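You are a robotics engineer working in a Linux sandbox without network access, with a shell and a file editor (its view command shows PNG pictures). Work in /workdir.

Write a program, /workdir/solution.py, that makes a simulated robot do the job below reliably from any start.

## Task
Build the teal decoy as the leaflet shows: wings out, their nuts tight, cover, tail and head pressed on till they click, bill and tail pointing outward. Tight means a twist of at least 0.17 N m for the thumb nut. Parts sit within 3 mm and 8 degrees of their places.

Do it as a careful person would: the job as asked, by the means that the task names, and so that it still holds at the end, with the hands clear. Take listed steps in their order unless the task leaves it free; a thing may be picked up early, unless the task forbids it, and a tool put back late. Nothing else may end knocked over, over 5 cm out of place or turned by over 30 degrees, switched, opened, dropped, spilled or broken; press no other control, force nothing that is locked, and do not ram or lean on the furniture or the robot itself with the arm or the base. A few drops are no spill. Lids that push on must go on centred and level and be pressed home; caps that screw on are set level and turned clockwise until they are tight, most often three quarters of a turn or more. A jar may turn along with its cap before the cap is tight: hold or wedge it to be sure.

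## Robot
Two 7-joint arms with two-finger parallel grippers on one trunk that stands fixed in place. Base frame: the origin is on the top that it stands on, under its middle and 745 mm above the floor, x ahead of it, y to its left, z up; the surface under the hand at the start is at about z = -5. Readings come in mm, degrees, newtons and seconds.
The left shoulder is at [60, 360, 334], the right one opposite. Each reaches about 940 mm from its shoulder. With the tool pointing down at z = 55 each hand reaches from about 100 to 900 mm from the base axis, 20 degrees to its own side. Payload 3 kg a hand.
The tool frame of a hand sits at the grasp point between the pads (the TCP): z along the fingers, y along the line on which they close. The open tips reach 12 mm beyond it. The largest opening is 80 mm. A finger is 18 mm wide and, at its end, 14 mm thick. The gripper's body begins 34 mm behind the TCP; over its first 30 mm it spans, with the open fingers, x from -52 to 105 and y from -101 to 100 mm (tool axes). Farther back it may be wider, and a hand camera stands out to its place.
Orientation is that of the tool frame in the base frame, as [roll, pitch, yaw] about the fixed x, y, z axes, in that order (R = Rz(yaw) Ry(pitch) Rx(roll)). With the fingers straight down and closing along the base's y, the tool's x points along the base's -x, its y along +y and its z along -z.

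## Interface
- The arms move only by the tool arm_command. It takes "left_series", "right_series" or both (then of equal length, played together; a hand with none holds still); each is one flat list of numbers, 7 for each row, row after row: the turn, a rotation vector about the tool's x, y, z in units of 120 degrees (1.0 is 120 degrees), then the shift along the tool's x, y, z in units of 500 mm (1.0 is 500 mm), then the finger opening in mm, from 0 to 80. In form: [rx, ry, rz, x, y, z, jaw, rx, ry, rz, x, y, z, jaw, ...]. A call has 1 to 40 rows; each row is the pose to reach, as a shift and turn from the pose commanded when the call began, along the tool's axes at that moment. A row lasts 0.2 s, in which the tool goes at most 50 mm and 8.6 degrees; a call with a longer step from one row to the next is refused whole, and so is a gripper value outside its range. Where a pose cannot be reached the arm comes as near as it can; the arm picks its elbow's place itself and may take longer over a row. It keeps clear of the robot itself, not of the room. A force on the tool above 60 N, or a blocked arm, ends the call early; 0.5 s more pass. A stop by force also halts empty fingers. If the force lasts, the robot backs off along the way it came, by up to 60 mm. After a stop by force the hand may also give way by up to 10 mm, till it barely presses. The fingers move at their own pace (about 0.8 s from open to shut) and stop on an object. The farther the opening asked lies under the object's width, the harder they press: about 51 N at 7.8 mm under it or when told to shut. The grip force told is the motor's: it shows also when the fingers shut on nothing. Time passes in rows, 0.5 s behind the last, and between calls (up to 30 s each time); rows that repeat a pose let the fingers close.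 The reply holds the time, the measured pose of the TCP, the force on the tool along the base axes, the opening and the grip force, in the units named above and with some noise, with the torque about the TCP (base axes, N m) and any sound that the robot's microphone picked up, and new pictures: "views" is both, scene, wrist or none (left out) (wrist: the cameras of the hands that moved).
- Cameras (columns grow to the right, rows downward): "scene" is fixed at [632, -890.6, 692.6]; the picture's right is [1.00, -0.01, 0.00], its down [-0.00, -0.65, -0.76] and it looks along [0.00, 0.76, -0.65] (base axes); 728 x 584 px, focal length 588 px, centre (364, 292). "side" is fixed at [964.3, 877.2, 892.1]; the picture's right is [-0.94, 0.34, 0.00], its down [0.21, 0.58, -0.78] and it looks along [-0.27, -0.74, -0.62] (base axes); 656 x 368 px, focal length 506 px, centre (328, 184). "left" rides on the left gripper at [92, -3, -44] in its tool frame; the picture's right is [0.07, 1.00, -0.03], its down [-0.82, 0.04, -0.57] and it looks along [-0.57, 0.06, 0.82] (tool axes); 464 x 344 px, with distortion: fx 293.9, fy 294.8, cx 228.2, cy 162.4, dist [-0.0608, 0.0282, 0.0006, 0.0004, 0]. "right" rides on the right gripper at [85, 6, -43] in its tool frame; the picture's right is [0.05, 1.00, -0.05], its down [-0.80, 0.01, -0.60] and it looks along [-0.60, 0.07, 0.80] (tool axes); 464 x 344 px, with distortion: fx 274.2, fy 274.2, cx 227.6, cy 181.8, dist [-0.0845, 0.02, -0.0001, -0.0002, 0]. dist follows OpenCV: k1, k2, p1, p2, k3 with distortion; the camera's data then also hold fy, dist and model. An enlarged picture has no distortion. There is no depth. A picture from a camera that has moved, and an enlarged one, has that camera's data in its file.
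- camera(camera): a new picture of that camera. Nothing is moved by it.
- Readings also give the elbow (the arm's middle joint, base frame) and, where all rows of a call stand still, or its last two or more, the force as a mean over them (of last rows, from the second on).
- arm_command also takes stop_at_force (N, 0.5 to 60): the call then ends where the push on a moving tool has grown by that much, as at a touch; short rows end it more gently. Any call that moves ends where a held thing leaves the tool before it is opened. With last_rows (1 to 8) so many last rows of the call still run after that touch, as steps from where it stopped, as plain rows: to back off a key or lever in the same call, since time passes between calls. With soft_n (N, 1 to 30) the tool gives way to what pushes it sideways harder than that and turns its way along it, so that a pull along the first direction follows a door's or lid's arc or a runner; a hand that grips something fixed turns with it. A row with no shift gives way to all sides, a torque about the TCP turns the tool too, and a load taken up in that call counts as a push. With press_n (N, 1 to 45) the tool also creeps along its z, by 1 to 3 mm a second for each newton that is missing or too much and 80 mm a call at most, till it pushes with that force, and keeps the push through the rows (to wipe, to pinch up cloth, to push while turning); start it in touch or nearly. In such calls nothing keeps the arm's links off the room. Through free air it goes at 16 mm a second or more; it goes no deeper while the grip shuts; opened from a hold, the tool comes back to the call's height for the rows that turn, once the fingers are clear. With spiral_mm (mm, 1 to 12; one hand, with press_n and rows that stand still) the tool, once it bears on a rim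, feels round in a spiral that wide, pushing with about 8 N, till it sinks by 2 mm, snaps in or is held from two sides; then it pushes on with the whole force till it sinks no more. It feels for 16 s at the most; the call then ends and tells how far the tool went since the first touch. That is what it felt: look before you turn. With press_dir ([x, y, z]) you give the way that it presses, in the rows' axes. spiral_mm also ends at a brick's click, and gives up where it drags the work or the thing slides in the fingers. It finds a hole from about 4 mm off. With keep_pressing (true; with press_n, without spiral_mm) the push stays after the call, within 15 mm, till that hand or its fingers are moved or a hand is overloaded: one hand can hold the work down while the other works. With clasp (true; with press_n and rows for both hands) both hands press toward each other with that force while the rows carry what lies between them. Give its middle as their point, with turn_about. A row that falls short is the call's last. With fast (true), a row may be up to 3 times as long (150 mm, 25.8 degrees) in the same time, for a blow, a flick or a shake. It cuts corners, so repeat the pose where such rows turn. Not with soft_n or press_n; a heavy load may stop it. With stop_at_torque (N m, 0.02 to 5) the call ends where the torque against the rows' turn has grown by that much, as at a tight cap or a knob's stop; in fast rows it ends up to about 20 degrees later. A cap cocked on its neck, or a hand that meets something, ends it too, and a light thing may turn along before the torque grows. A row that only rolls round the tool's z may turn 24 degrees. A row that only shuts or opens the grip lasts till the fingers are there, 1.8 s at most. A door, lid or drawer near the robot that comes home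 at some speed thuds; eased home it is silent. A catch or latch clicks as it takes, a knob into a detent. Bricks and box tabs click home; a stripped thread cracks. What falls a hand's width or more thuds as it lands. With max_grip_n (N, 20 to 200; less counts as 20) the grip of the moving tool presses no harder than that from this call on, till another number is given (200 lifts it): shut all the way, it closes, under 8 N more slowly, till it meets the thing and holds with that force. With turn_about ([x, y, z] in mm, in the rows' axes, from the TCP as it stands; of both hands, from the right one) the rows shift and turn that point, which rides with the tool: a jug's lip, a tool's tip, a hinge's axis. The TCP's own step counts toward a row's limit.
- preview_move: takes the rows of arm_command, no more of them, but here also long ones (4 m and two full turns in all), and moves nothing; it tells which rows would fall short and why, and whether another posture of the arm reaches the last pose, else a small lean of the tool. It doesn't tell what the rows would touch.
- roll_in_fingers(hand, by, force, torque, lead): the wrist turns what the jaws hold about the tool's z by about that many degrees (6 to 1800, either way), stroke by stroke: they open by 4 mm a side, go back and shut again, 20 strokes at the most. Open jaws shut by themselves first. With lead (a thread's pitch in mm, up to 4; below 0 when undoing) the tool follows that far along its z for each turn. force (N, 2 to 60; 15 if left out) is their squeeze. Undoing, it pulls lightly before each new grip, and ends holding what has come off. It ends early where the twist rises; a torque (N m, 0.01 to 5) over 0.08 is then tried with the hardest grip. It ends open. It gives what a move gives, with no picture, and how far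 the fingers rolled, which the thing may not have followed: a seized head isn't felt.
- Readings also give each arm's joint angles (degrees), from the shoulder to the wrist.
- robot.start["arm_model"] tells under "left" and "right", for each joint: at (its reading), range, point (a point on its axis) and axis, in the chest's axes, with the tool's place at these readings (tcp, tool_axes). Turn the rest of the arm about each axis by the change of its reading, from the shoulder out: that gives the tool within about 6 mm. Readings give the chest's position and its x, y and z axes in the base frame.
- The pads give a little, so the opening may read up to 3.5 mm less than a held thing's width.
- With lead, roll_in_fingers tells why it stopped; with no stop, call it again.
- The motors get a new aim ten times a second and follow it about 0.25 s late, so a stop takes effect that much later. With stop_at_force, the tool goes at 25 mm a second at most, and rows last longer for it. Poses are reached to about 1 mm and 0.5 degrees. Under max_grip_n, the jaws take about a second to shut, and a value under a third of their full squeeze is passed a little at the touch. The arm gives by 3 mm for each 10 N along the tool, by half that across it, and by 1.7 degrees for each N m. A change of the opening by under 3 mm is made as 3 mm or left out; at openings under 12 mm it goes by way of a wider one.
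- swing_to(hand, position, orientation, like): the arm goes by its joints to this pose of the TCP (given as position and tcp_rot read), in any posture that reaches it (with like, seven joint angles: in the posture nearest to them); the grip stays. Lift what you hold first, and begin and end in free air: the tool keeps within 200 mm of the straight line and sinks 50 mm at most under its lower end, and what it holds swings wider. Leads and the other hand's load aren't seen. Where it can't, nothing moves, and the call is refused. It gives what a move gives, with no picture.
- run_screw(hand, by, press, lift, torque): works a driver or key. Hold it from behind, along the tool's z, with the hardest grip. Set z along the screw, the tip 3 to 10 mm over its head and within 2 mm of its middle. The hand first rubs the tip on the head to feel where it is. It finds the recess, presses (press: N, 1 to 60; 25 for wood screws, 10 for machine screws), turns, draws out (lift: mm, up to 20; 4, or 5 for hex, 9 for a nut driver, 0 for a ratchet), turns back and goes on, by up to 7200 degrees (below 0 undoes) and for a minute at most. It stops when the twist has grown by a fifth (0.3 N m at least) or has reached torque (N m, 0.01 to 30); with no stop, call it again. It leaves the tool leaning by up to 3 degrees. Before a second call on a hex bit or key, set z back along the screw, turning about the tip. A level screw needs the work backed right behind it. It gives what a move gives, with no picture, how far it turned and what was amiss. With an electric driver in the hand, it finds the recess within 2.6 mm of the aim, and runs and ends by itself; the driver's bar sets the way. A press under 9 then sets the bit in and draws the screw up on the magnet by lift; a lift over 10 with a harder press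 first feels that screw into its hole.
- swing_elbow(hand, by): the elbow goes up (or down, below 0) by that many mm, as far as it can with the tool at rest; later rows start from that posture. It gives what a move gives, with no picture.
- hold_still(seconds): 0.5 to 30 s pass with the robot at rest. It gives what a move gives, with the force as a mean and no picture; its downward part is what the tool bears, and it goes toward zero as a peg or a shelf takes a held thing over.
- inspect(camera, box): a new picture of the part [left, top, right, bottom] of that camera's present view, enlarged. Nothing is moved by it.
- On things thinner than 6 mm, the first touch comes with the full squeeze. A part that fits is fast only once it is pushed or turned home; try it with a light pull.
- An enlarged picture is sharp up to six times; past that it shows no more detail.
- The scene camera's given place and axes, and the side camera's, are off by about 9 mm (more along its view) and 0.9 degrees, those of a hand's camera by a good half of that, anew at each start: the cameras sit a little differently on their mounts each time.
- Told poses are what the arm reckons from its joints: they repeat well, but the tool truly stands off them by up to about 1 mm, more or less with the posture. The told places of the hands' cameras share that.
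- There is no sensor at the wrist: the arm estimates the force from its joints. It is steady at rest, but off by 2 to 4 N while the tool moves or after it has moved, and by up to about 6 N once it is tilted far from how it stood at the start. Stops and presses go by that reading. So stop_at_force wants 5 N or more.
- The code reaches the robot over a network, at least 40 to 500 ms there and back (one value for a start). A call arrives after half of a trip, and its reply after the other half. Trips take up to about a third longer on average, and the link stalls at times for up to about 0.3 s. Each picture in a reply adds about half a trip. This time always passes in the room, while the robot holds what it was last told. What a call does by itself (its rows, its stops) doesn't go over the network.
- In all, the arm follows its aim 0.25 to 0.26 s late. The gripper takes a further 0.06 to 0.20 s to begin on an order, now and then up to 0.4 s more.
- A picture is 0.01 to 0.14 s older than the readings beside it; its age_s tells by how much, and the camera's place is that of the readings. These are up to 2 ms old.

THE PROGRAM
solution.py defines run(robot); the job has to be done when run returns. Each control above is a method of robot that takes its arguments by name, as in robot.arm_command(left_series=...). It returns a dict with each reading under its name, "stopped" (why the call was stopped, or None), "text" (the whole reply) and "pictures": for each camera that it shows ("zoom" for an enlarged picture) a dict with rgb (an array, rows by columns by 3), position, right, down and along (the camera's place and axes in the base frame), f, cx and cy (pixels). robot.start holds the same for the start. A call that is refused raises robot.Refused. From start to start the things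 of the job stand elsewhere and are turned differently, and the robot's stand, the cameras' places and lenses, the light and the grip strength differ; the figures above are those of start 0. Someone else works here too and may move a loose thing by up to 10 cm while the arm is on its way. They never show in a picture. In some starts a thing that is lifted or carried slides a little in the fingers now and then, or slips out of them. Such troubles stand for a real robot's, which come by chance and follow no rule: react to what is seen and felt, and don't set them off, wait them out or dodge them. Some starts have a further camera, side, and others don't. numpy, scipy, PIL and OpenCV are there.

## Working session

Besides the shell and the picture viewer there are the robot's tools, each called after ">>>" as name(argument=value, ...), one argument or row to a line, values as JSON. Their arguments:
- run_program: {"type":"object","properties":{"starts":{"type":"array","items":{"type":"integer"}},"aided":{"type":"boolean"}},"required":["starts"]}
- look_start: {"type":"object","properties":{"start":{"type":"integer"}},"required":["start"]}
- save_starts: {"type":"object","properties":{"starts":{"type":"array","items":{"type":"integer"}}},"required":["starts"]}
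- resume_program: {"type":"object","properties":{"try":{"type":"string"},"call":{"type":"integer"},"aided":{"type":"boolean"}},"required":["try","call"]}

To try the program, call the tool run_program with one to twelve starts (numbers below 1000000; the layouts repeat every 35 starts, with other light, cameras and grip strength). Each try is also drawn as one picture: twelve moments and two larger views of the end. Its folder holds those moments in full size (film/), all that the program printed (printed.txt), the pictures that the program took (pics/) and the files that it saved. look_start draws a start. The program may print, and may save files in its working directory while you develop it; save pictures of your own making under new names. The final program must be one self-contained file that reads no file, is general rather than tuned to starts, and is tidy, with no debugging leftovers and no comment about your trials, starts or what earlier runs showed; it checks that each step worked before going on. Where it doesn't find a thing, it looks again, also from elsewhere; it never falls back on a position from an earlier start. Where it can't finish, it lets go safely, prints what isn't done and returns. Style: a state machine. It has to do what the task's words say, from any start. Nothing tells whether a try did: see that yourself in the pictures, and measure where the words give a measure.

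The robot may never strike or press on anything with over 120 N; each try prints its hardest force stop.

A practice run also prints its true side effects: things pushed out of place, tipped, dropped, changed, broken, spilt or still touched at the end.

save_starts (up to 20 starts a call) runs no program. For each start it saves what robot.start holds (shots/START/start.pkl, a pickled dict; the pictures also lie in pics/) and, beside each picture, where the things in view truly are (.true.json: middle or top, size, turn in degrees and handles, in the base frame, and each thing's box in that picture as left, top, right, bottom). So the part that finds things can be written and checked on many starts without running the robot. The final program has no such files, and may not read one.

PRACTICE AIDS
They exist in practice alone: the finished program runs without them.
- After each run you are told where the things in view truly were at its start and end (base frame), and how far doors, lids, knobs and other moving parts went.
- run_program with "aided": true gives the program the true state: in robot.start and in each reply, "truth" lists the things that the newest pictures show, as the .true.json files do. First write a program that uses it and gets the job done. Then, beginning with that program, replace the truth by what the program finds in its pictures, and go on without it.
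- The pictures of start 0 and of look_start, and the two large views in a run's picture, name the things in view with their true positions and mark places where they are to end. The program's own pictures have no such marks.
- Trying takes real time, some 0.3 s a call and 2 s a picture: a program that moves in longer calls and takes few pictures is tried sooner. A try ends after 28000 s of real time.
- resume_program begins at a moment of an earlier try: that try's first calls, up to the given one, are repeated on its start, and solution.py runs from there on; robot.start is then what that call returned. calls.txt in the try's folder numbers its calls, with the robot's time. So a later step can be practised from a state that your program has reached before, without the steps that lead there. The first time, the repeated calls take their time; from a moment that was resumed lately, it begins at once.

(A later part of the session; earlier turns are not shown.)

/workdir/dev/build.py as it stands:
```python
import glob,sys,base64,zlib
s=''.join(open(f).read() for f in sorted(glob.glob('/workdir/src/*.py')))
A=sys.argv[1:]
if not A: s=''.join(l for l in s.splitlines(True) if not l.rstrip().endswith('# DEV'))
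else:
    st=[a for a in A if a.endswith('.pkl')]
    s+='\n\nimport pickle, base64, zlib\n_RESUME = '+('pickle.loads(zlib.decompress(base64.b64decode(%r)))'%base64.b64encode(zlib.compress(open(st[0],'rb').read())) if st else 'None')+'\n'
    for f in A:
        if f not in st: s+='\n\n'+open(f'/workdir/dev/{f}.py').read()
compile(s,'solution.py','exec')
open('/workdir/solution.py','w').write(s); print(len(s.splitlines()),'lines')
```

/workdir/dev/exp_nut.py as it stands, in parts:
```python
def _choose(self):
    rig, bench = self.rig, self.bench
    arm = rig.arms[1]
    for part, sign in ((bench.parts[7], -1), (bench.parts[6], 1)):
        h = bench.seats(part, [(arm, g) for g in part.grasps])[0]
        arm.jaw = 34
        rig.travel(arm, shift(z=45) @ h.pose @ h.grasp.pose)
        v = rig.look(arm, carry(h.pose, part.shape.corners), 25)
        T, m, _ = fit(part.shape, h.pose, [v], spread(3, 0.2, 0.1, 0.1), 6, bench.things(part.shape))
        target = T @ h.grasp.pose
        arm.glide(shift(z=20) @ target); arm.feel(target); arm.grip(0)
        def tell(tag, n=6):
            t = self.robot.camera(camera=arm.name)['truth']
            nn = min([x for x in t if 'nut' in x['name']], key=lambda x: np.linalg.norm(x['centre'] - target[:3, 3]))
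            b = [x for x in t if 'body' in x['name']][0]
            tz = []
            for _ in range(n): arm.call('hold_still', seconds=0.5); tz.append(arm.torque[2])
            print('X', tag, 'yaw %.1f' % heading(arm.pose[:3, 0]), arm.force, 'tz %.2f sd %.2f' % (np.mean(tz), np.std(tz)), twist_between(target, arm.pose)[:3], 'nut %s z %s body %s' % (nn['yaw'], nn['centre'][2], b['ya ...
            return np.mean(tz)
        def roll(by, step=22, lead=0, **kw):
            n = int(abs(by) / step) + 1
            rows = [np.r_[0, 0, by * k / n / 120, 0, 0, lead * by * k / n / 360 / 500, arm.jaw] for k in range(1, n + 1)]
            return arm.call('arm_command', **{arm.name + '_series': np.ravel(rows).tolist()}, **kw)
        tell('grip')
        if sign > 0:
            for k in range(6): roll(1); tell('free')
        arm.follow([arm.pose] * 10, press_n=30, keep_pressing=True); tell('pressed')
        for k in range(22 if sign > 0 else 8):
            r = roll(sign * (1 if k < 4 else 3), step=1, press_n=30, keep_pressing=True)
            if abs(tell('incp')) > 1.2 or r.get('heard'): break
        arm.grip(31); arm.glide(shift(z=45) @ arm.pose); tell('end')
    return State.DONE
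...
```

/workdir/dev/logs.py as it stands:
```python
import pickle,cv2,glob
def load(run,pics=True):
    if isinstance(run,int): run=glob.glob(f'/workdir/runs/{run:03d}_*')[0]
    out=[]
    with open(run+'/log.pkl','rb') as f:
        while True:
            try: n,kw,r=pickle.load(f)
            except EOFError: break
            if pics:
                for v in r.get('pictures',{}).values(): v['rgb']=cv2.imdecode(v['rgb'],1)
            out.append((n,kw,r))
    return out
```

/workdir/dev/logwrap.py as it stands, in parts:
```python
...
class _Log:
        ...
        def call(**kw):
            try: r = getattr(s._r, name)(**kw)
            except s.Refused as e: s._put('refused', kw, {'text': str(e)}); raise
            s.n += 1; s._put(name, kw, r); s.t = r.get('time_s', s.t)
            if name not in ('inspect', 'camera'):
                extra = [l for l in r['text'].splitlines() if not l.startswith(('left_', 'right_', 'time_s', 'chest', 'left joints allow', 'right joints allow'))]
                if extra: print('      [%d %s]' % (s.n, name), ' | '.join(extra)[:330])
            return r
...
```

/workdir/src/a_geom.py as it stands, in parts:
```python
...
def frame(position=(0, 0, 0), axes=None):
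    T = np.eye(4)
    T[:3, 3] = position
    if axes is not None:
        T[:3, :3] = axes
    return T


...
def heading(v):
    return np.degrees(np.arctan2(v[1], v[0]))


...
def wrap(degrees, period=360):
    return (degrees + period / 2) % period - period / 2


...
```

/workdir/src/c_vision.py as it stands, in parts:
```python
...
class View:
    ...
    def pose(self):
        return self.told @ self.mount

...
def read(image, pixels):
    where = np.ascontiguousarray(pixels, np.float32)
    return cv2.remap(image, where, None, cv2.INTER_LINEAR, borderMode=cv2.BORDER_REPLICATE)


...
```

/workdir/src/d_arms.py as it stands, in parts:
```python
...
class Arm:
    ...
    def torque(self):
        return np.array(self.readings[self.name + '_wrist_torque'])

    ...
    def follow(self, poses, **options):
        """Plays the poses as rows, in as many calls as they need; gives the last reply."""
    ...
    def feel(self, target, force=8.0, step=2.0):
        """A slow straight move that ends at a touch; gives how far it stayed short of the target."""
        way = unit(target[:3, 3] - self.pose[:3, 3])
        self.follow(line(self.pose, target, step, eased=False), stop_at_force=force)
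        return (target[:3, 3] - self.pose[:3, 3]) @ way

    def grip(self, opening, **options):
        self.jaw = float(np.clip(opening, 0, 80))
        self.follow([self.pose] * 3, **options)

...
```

```bash
cd /workdir && python3 - <<'E'
import sys; sys.path.insert(0,'dev')
from logs import load
L=load('runs/016_start20',False)
line=''
for i,(n,kw,r) in enumerate(L):
    if n=='arm_command':
        if line.count('|'): print(line)
        line='%d t=%.0f yaw %.1f w %.1f g %.0f tz %.2f '%(i,r['time_s'],r['right_tcp_rot'][2],r['right_width'],r['right_finger_force'],r['right_wrist_torque'][2])
    if n=='hold_still': line+=('' if '|' in line else '|')+' %.2f'%r['right_wrist_torque'][2]
print(L[200][2]['text'])
E
```

```text
7 t=996 yaw -113.8 w 23.3 g 48 tz 0.03 | 0.03 -0.06 -0.02 0.03 -0.08 0.02
15 t=1007 yaw -113.9 w 23.1 g 49 tz -0.04 | 0.00 -0.01 -0.04 0.01 0.00 -0.01
23 t=1016 yaw -112.9 w 23.1 g 49 tz -0.17 | -0.08 -0.02 -0.03 -0.04 -0.06 -0.05
31 t=1025 yaw -112.1 w 23.1 g 49 tz -0.15 | -0.07 -0.01 -0.03 -0.05 -0.01 0.00
39 t=1034 yaw -110.9 w 23.1 g 49 tz -0.13 | -0.06 -0.01 -0.01 -0.04 0.07 0.05
47 t=1043 yaw -109.9 w 23.1 g 50 tz -0.04 | 0.01 0.11 0.09 0.15 0.09 0.10
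55 t=1052 yaw -106.9 w 23.1 g 49 tz 0.08 | 0.09 0.18 0.16 0.08 0.11 0.14
63 t=1061 yaw -104.0 w 23.1 g 49 tz 0.01 | -0.02 0.00 0.07 0.02 0.04 0.04
71 t=1071 yaw -100.7 w 23.1 g 49 tz 0.02 | 0.01 0.03 0.03 0.02 0.04 0.02
79 t=1080 yaw -97.6 w 23.1 g 49 tz 0.09 | 0.06 0.07 0.07 0.06 0.06 0.06
88 t=1090 yaw -97.6 w 31.2 g 0 tz 0.03 | 0.03 0.03 0.04 0.04 0.03 0.03
100 t=1106 yaw -83.3 w 23.1 g 50 tz 0.22 | 0.19 0.21 0.20 0.30 0.14 0.20
108 t=1115 yaw -84.4 w 23.1 g 50 tz 0.28 | 0.08 -0.04 -0.07 -0.07 0.10 0.18
116 t=1124 yaw -85.3 w 23.1 g 50 tz 0.25 | 0.03 -0.04 0.07 -0.01 0.07 0.01
124 t=1132 yaw -86.5 w 22.9 g 49 tz 0.02 | 0.10 -0.06 -0.17 -0.02 0.05 -0.09
132 t=1141 yaw -87.4 w 23.1 g 49 tz -0.03 | -0.09 -0.10 -0.01 -0.05 -0.15 -0.12
140 t=1150 yaw -88.3 w 23.1 g 49 tz 0.19 | 0.13 -0.10 -0.19 -0.12 -0.11 0.06
148 t=1159 yaw -89.0 w 23.1 g 49 tz 0.16 | 0.01 -0.10 -0.07 -0.11 -0.10 0.07
156 t=1169 yaw -89.3 w 23.1 g 49 tz 0.11 | 0.05 0.05 0.13 0.00 0.00 -0.04
164 t=1178 yaw -90.0 w 23.1 g 49 tz 0.26 | 0.15 0.13 0.24 -0.05 0.17 0.08
172 t=1187 yaw -90.8 w 23.1 g 49 tz 0.23 | 0.28 -0.03 0.09 0.06 0.08 0.20
180 t=1196 yaw -91.9 w 23.1 g 49 tz 0.18 | 0.21 0.02 0.20 0.08 -0.10 -0.09
188 t=1205 yaw -92.8 w 23.1 g 49 tz 0.33 | 0.04 0.00 0.11 0.10 0.24 0.23
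196 t=1214 yaw -95.8 w 23.1 g 50 tz 0.38 | 0.04 -0.04 0.25 -0.05 0.04 -0.05
204 t=1224 yaw -98.5 w 23.3 g 49 tz 0.44 | 0.19 0.24 0.00 0.19 0.00 0.16
212 t=1233 yaw -101.8 w 23.3 g 49 tz 0.53 | 0.10 0.21 0.30 0.14 0.12 0.36
220 t=1242 yaw -104.6 w 23.3 g 49 tz 0.55 | 0.44 0.35 0.26 0.26 0.11 0.25
228 t=1252 yaw -107.7 w 23.3 g 49 tz 0.45 | 0.21 0.13 0.26 -0.01 -0.02 -0.03
236 t=1261 yaw -110.9 w 23.3 g 49 tz 0.21 | 0.10 0.10 0.01 -0.09 0.05 -0.11
244 t=1270 yaw -113.8 w 23.5 g 49 tz 0.42 | 0.23 0.29 0.13 -0.03 0.05 0.06
252 t=1280 yaw -117.2 w 23.5 g 49 tz 0.24 | 0.20 0.11 0.02 0.13 0.10 -0.12
260 t=1289 yaw -120.0 w 23.3 g 49 tz 0.20 | -0.07 0.22 0.16 0.04 -0.11 0.17
268 t=1298 yaw -123.3 w 23.3 g 48 tz 0.13 | 0.13 0.16 0.12 -0.19 -0.03 0.05
276 t=1308 yaw -125.9 w 23.3 g 49 tz 0.24 | 0.07 0.27 0.15 0.10 0.20 0.23
284 t=1317 yaw -129.1 w 23.1 g 49 tz 0.33 | 0.16 0.34 0.42 0.25 0.05 0.38
292 t=1327 yaw -131.6 w 23.1 g 50 tz 0.38 | 0.16 0.33 0.25 0.20 -0.04 0.15
300 t=1336 yaw -134.9 w 23.1 g 49 tz 0.26 | -0.14 0.14 -0.10 0.20 0.12 -0.14
308 t=1345 yaw -137.8 w 23.1 g 49 tz 0.34 | -0.02 0.00 -0.12 -0.07 -0.19 -0.15
316 t=1355 yaw -141.0 w 23.1 g 48 tz 0.22 | 0.19 -0.03 -0.13 0.08 0.12 0.15
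324 t=1364 yaw -144.1 w 23.1 g 49 tz 0.19 | -0.04 0.23 -0.18 0.21 -0.13 -0.04
332 t=1374 yaw -147.0 w 23.1 g 49 tz 0.26 | 0.23 0.17 0.15 -0.16 -0.25 0.16
time_s: 1218.3
left_position: [763.6, 227.2, 280.1]
left_tcp_rot: [174.1, 34.8, 53.8]
left_ft_force: [-3.9, 1.4, -1.3]
left_mean force: [-3.87, 1.31, -1.25]
left_wrist_torque: [-0.28, -0.28, 0.2]
left_width: 33.4
left_finger_force: 0.0
left_joint angles: [-6.9, 45.0, 14.7, 62.8, 22.3, 87.1, -123.3]
left_elbow: [339.9, 373.0, 500.9]
right_position: [585.1, 38.0, 91.0]
right_tcp_rot: [-179.6, 0.5, -96.3]
right_ft_force: [-10.2, -4.9, 29.5]
right_mean force: [-9.52, -4.54, 28.79]
right_still pressing with: 30
right_wrist_torque: [0.13, 0.31, 0.25]
right_width: 23.1
right_finger_force: 48.9
right_joint angles: [22.1, 38.7, 16.4, 101.9, -15.3, 41.0, -37.1]
right_elbow: [291.0, -241.1, 530.8]
chest position: [-0.3, -0.0, 334.0]
chest axes: [[1.0, 0.0, 0.0005], [0.0, 1.0, 0.0], [-0.0005, 0.0, 1.0]]
```

```bash
cd /workdir && python3 - <<'E'
s=open('dev/exp_nut.py').read()
a=s.index("        tell('grip')"); b=s.index("        arm.grip(31)")
s=s[:a]+'''        P = dict(press_n=20, keep_pressing=True)
        def regrip(back, **kw):
            arm.follow([frame(target[:3, 3], arm.pose[:3, :3])] * 2); arm.grip(31); roll(-back); arm.follow([frame(target[:3, 3], arm.pose[:3, :3])] * 2)
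            arm.jaw = 0; arm.follow([arm.pose] * 6, **kw); arm.follow([arm.pose] * 5, **P)
        arm.follow([arm.pose] * 6, **P); tell('pressed', 1)
        if sign > 0:
            roll(-40, step=4, **P); tell('loosened', 1)
            for th in (0.1, 0.15, 0.2, 0.25, 0.3, 0.3, 0.35, 0.4, 0.45, 0.5, 0.6, 0.7, 0.9):
                y = heading(arm.pose[:3, 0]); r = roll(50, step=2, stop_at_torque=th, **P); d = wrap(y - heading(arm.pose[:3, 0]))
                tell('th %.2f stop %d turned %.0f tz %.2f' % (th, bool(r['stopped']), d, arm.torque[2]), 1)
                regrip(d)
        else:
            for g in (20, 20, 30, 30, 40, 200, 200):
                regrip(120, max_grip_n=g); roll(120, **P); tell('slip grip %d tz %.2f' % (g, arm.torque[2]), 1)
'''+s[b:]
s=s.replace("for _ in range(n): arm.call('hold_still', seconds=0.5); tz.append(arm.torque[2])","tz = [arm.torque[2]]").replace(" 'tz %.2f sd %.2f' % (np.mean(tz), np.std(tz)),","").replace("'nut %s z %s body %s' % (nn['yaw'], nn['centre'][2], b['yaw'])","'rel %s body %s' % (nn['yaw'] - b['yaw'], b['yaw'])")
open('dev/exp_nut.py','w').write(s)
E
python3 dev/build.py exp_nut logwrap runs/014_start20/state_259.pkl
```

```text
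1633 lines
```

>>> resume_program(
  try="014_start20",
  call=259,
  aided=true,
)

```text
start 20: the program ran to its end; ended at 1078 s after 58 calls; force stops 0; side effects: td body is still touched; td cover is still touched; picture: runs/017_start20/film.png
truly, at the start (base frame, mm): teal decoy body middle [627.0, 53.0, 39.0], turned 95.0 degrees; decoy battery pack middle [628.0, 327.0, 31.0], turned 179.0 degrees; wing motor middle [580.0, 450.0, 25.0], turned 132.0 degrees; remote receiver middle [575.0, 258.0, 20.0], turned 143.0 degrees; decoy wing middle [527.0, -234.0, 8.0], turned -74.0 degrees; decoy wing middle [680.0, -153.0, 2.0], turned -71.0 degrees; back cover middle [529.0, 367.0, 14.0], turned -99.0 degrees; thumb nut middle [640.0, -277.0, 9.0], turned 164.0 degrees; thumb nut middle [536.0, -163.0, 9.0], turned -125.0 degrees; decoy tail middle [427.0, 435.0, 18.0], turned 18.0 degrees; decoy head middle [433.0, 259.0, 19.0], turned -55.0 degrees; orange parts board middle [526.0, 358.0, -4.0], turned 87.0 degrees; wing board middle [567.0, -196.0, -2.0], turned 84.0 degrees; decoy leaflet middle [194.0, -8.0, 123.0], turned 91.0 degrees
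truly, at the end (base frame, mm): teal decoy body middle [600.0, 118.0, 39.0], turned 90.0 degrees; decoy wing middle [483.0, 118.0, 70.0], turned 90.0 degrees; decoy wing middle [717.0, 118.0, 70.0], turned 90.0 degrees; back cover middle [600.0, 119.0, 67.0], turned -90.0 degrees; thumb nut middle [644.0, 111.0, 84.0], turned -69.0 degrees; thumb nut middle [556.0, 110.0, 84.0], turned 27.0 degrees; decoy tail middle [427.0, 435.0, 18.0], turned 18.0 degrees; decoy head middle [433.0, 259.0, 18.0], turned -55.0 degrees; wing board middle [567.0, -196.0, -2.0], turned 84.0 degrees; orange parts board middle [526.0, 358.0, -4.0], turned 87.0 degrees
troubles 1 | GIVE_UP   #316 t=1077 | real 119 cpu 3
```

```bash
cd /workdir && d=$(ls -d runs/* | tail -1); echo $d; grep -v "torque grew by" $d/out.txt | cut -c1-150; grep -c heard $d/out.txt
```

```text
runs/017_start20
SURVEY   #261 t=0
CHOOSE   #261 t=0
X pressed yaw -113.9 [-6.7 -6.5 20.2] [ 0.38 -0.47 -0.17] rel -153.0 body 94.0
      [275 arm_command] stopped in row 6 (right hand): the held thing left the tool; the commanded pose is now the measured one
X slip grip 20 tz 0.00 yaw -113.2 [-3.8 -2.3  4.8] [ 1.08  0.83 -5.07] rel -160.0 body 84.0
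X slip grip 20 tz -0.03 yaw -113.5 [ 0.8 -6.4 16. ] [  3.88  -2.87 -28.77] rel -160.0 body 92.0
X slip grip 30 tz 0.06 yaw -113.6 [-0.1 -5.8 10.7] [  1.98  -1.37 -28.77] rel -160.0 body 93.0
X slip grip 30 tz 0.06 yaw -113.4 [ -1.3 -10.6  19.6] [  3.58  -2.67 -28.87] rel -160.0 body 93.0
X slip grip 40 tz 0.19 yaw -113.4 [ 2.  -9.9 19.7] [  3.38  -3.37 -28.77] rel -160.0 body 93.0
X slip grip 200 tz 0.34 yaw -112.6 [-4.4 -4.9 17.2] [  0.38   0.43 -52.67] rel -159.0 body 90.0
Trouble: row 1 steps farther than a row can; nothing moved
GIVE_UP   #316 t=1077
0
```

```bash
cd /workdir && python3 - <<'E'
s=open('dev/exp_nut.py').read()
a=s.index("        P = dict("); b=s.index("        arm.grip(31); arm.glide")
s=s[:a]+'''        def push(F):
            for _ in range(4):
                arm.follow([frame((arm.force - tare - F * Z) * [0.2, 0.2, 0.35]) @ arm.pose] * 3)
        def regrip(back):
            arm.grip(31); roll(-back); arm.follow([frame(target[:3, 3], arm.pose[:3, :3])] * 2); arm.grip(0)
        F = 25 if sign > 0 else 0
        push(25); tell('pressed'); roll(-30, step=3); push(0); tell('loosened')
        for th in (0.1, 0.15, 0.2, 0.25, 0.3, 0.3, 0.35, 0.4, 0.5, 0.6, 0.7, 0.9)[:12 if F else 8]:
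            if F: push(F)
            f, t0 = arm.force, arm.torque[2]
            y = heading(arm.pose[:3, 0]); r = roll(30, step=2, stop_at_torque=th); d = wrap(y - heading(arm.pose[:3, 0]))
            tell('th %.2f stop %d turned %.0f tz %.2f->%.2f %s' % (th, bool(r['stopped']), d, t0, arm.torque[2], f), 1)
            if F and not r['stopped']: push(0)
            regrip(d)
            if arm.width < 20: break
'''+s[b:]
s=s.replace("arm.feel(target); arm.grip(0)","arm.feel(target); tare = arm.force; arm.grip(0)").replace("((bench.parts[7], -1), (bench.parts[6], 1))","((bench.parts[6], 1), (bench.parts[7], -1))").replace("'yaw %.1f' % heading(arm.pose[:3, 0]), arm.force,","")
open('dev/exp_nut.py','w').write(s)
E
python3 dev/build.py exp_nut logwrap runs/014_start20/state_259.pkl
```

```text
1634 lines
```

>>> resume_program(
  try="014_start20",
  call=259,
  aided=true,
)

```text
start 20: the program ran to its end; ended at 1321 s after 229 calls; force stops 0; side effects: none; picture: runs/018_start20/film.png
truly, at the start (base frame, mm): teal decoy body middle [627.0, 53.0, 39.0], turned 95.0 degrees; decoy battery pack middle [628.0, 327.0, 31.0], turned 179.0 degrees; wing motor middle [580.0, 450.0, 25.0], turned 132.0 degrees; remote receiver middle [575.0, 258.0, 20.0], turned 143.0 degrees; decoy wing middle [527.0, -234.0, 8.0], turned -74.0 degrees; decoy wing middle [680.0, -153.0, 2.0], turned -71.0 degrees; back cover middle [529.0, 367.0, 14.0], turned -99.0 degrees; thumb nut middle [640.0, -277.0, 9.0], turned 164.0 degrees; thumb nut middle [536.0, -163.0, 9.0], turned -125.0 degrees; decoy tail middle [427.0, 435.0, 18.0], turned 18.0 degrees; decoy head middle [433.0, 259.0, 19.0], turned -55.0 degrees; orange parts board middle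 [526.0, 358.0, -4.0], turned 87.0 degrees; wing board middle [567.0, -196.0, -2.0], turned 84.0 degrees; decoy leaflet middle [194.0, -8.0, 123.0], turned 91.0 degrees
truly, at the end (base frame, mm): teal decoy body middle [629.0, 52.0, 39.0], turned 83.0 degrees; decoy wing middle [513.0, 67.0, 70.0], turned 82.0 degrees; decoy wing middle [746.0, 37.0, 70.0], turned 82.0 degrees; back cover middle [629.0, 53.0, 67.0], turned -97.0 degrees; thumb nut middle [672.0, 38.0, 84.0], turned -79.0 degrees; thumb nut middle [584.0, 50.0, 84.0], turned 9.0 degrees; decoy tail middle [427.0, 435.0, 18.0], turned 18.0 degrees; decoy head middle [433.0, 259.0, 18.0], turned -55.0 degrees; wing board middle [567.0, -196.0, -2.0], turned 84.0 degrees; orange parts board middle [526.0, 358.0, -4.0], turned 87.0 degrees
troubles 0 | X end [ 0.37  0.34 45.33] rel -162.0 body 83.0 | real 557 cpu 4
```

```bash
cd /workdir && d=$(ls -d runs/* | tail -1); echo $d; grep -v "] stopped.*torque grew by" $d/out.txt | cut -c1-150
```

```text
runs/018_start20
SURVEY   #261 t=0
CHOOSE   #261 t=0
X pressed [-0.11 -0.16 -0.92] rel -63.0 body 94.0
X loosened [-0.01 -0.56 -4.02] rel -45.0 body 94.0
X th 0.10 stop 1 turned 4 tz 0.03->0.06 [-1.9  1.3 23. ] [-0.21 -0.46 -4.32] rel -48.0 body 94.0
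X th 0.15 stop 1 turned 11 tz -0.04->-0.06 [-0.4  0.8 22.7] [-0.31 -0.06 -2.82] rel -56.0 body 94.0
X th 0.20 stop 1 turned 12 tz -0.05->-0.04 [-4.  -1.4 23.9] [-0.11 -0.16 -4.22] rel -58.0 body 95.0
X th 0.25 stop 1 turned 14 tz 0.00->0.04 [-1.1 -0.2 24.3] [-0.11 -0.56 -4.02] rel -60.0 body 95.0
X th 0.30 stop 1 turned 16 tz -0.05->-0.02 [-1.1  0.8 22.6] [ 0.19 -0.96 -4.42] rel -61.0 body 95.0
X th 0.30 stop 1 turned 3 tz -0.11->-0.26 [-1.9  0.7 23.9] [-0.11 -0.96 -1.32] rel -61.0 body 96.0
X th 0.35 stop 1 turned 25 tz 0.07->0.12 [-2.9 -0.7 23.7] [ 0.19 -1.06 -4.92] rel -67.0 body 96.0
X th 0.40 stop 0 turned 30 tz 0.11->0.45 [-0.3  2.  22.5] [-0.01 -1.96 -5.22] rel -68.0 body 96.0
X th 0.50 stop 0 turned 29 tz 0.03->0.33 [-1.2  1.5 23.4] [-0.21 -0.06 -5.12] rel -70.0 body 96.0
X th 0.60 stop 0 turned 29 tz 0.07->0.30 [-2.4  0.9 22.9] [-0.21  1.44 -5.02] rel -71.0 body 96.0
X th 0.70 stop 0 turned 30 tz -0.02->0.34 [-2.7 -0.7 23.1] [-0.01  0.54 -5.02] rel -72.0 body 95.0
X th 0.90 stop 0 turned 29 tz -0.13->0.26 [ 0.5  1.1 21.5] [-0.21 -0.16 -5.12] rel -74.0 body 95.0
X end [-0.11  0.24 44.48] rel -74.0 body 95.0
X pressed [ 0.07 -0.66 -0.57] rel -152.0 body 95.0
X loosened [ 0.77 -1.06 -1.67] rel -123.0 body 95.0
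X th 0.10 stop 1 turned 29 tz 0.05->-0.16 [2.6 2.6 4.1] [-0.23 -1.46 -1.77] rel -151.0 body 95.0
X th 0.15 stop 1 turned 1 tz -0.12->-0.14 [1.1 0.8 0.4] [ 0.17 -0.06 -0.47] rel -152.0 body 95.0
X th 0.20 stop 1 turned 3 tz -0.10->-0.01 [-0.7 -0.6  0.3] [-0.43 -0.36  0.33] rel -153.0 body 94.0
X th 0.25 stop 1 turned 3 tz -0.09->-0.17 [-0.5  3.   0.3] [0.17 0.04 0.33] rel -153.0 body 93.0
X th 0.30 stop 1 turned 11 tz 0.03->-0.17 [-4.3 -1.   3.2] [-0.03 -0.46  0.33] rel -155.0 body 92.0
X th 0.30 stop 1 turned 29 tz 0.03->-0.07 [-0.7  1.4  0.2] [-0.13  0.24  0.33] rel -161.0 body 86.0
X th 0.35 stop 1 turned 6 tz 0.03->0.07 [-2.3  0.2 -2.2] [ 0.17  0.04 -0.77] rel -160.0 body 86.0
X th 0.40 stop 0 turned 29 tz 0.03->0.20 [1.6 0.3 0.6] [ 0.87 -0.26  0.13] rel -162.0 body 82.0
X end [ 0.37  0.34 45.33] rel -162.0 body 83.0
```

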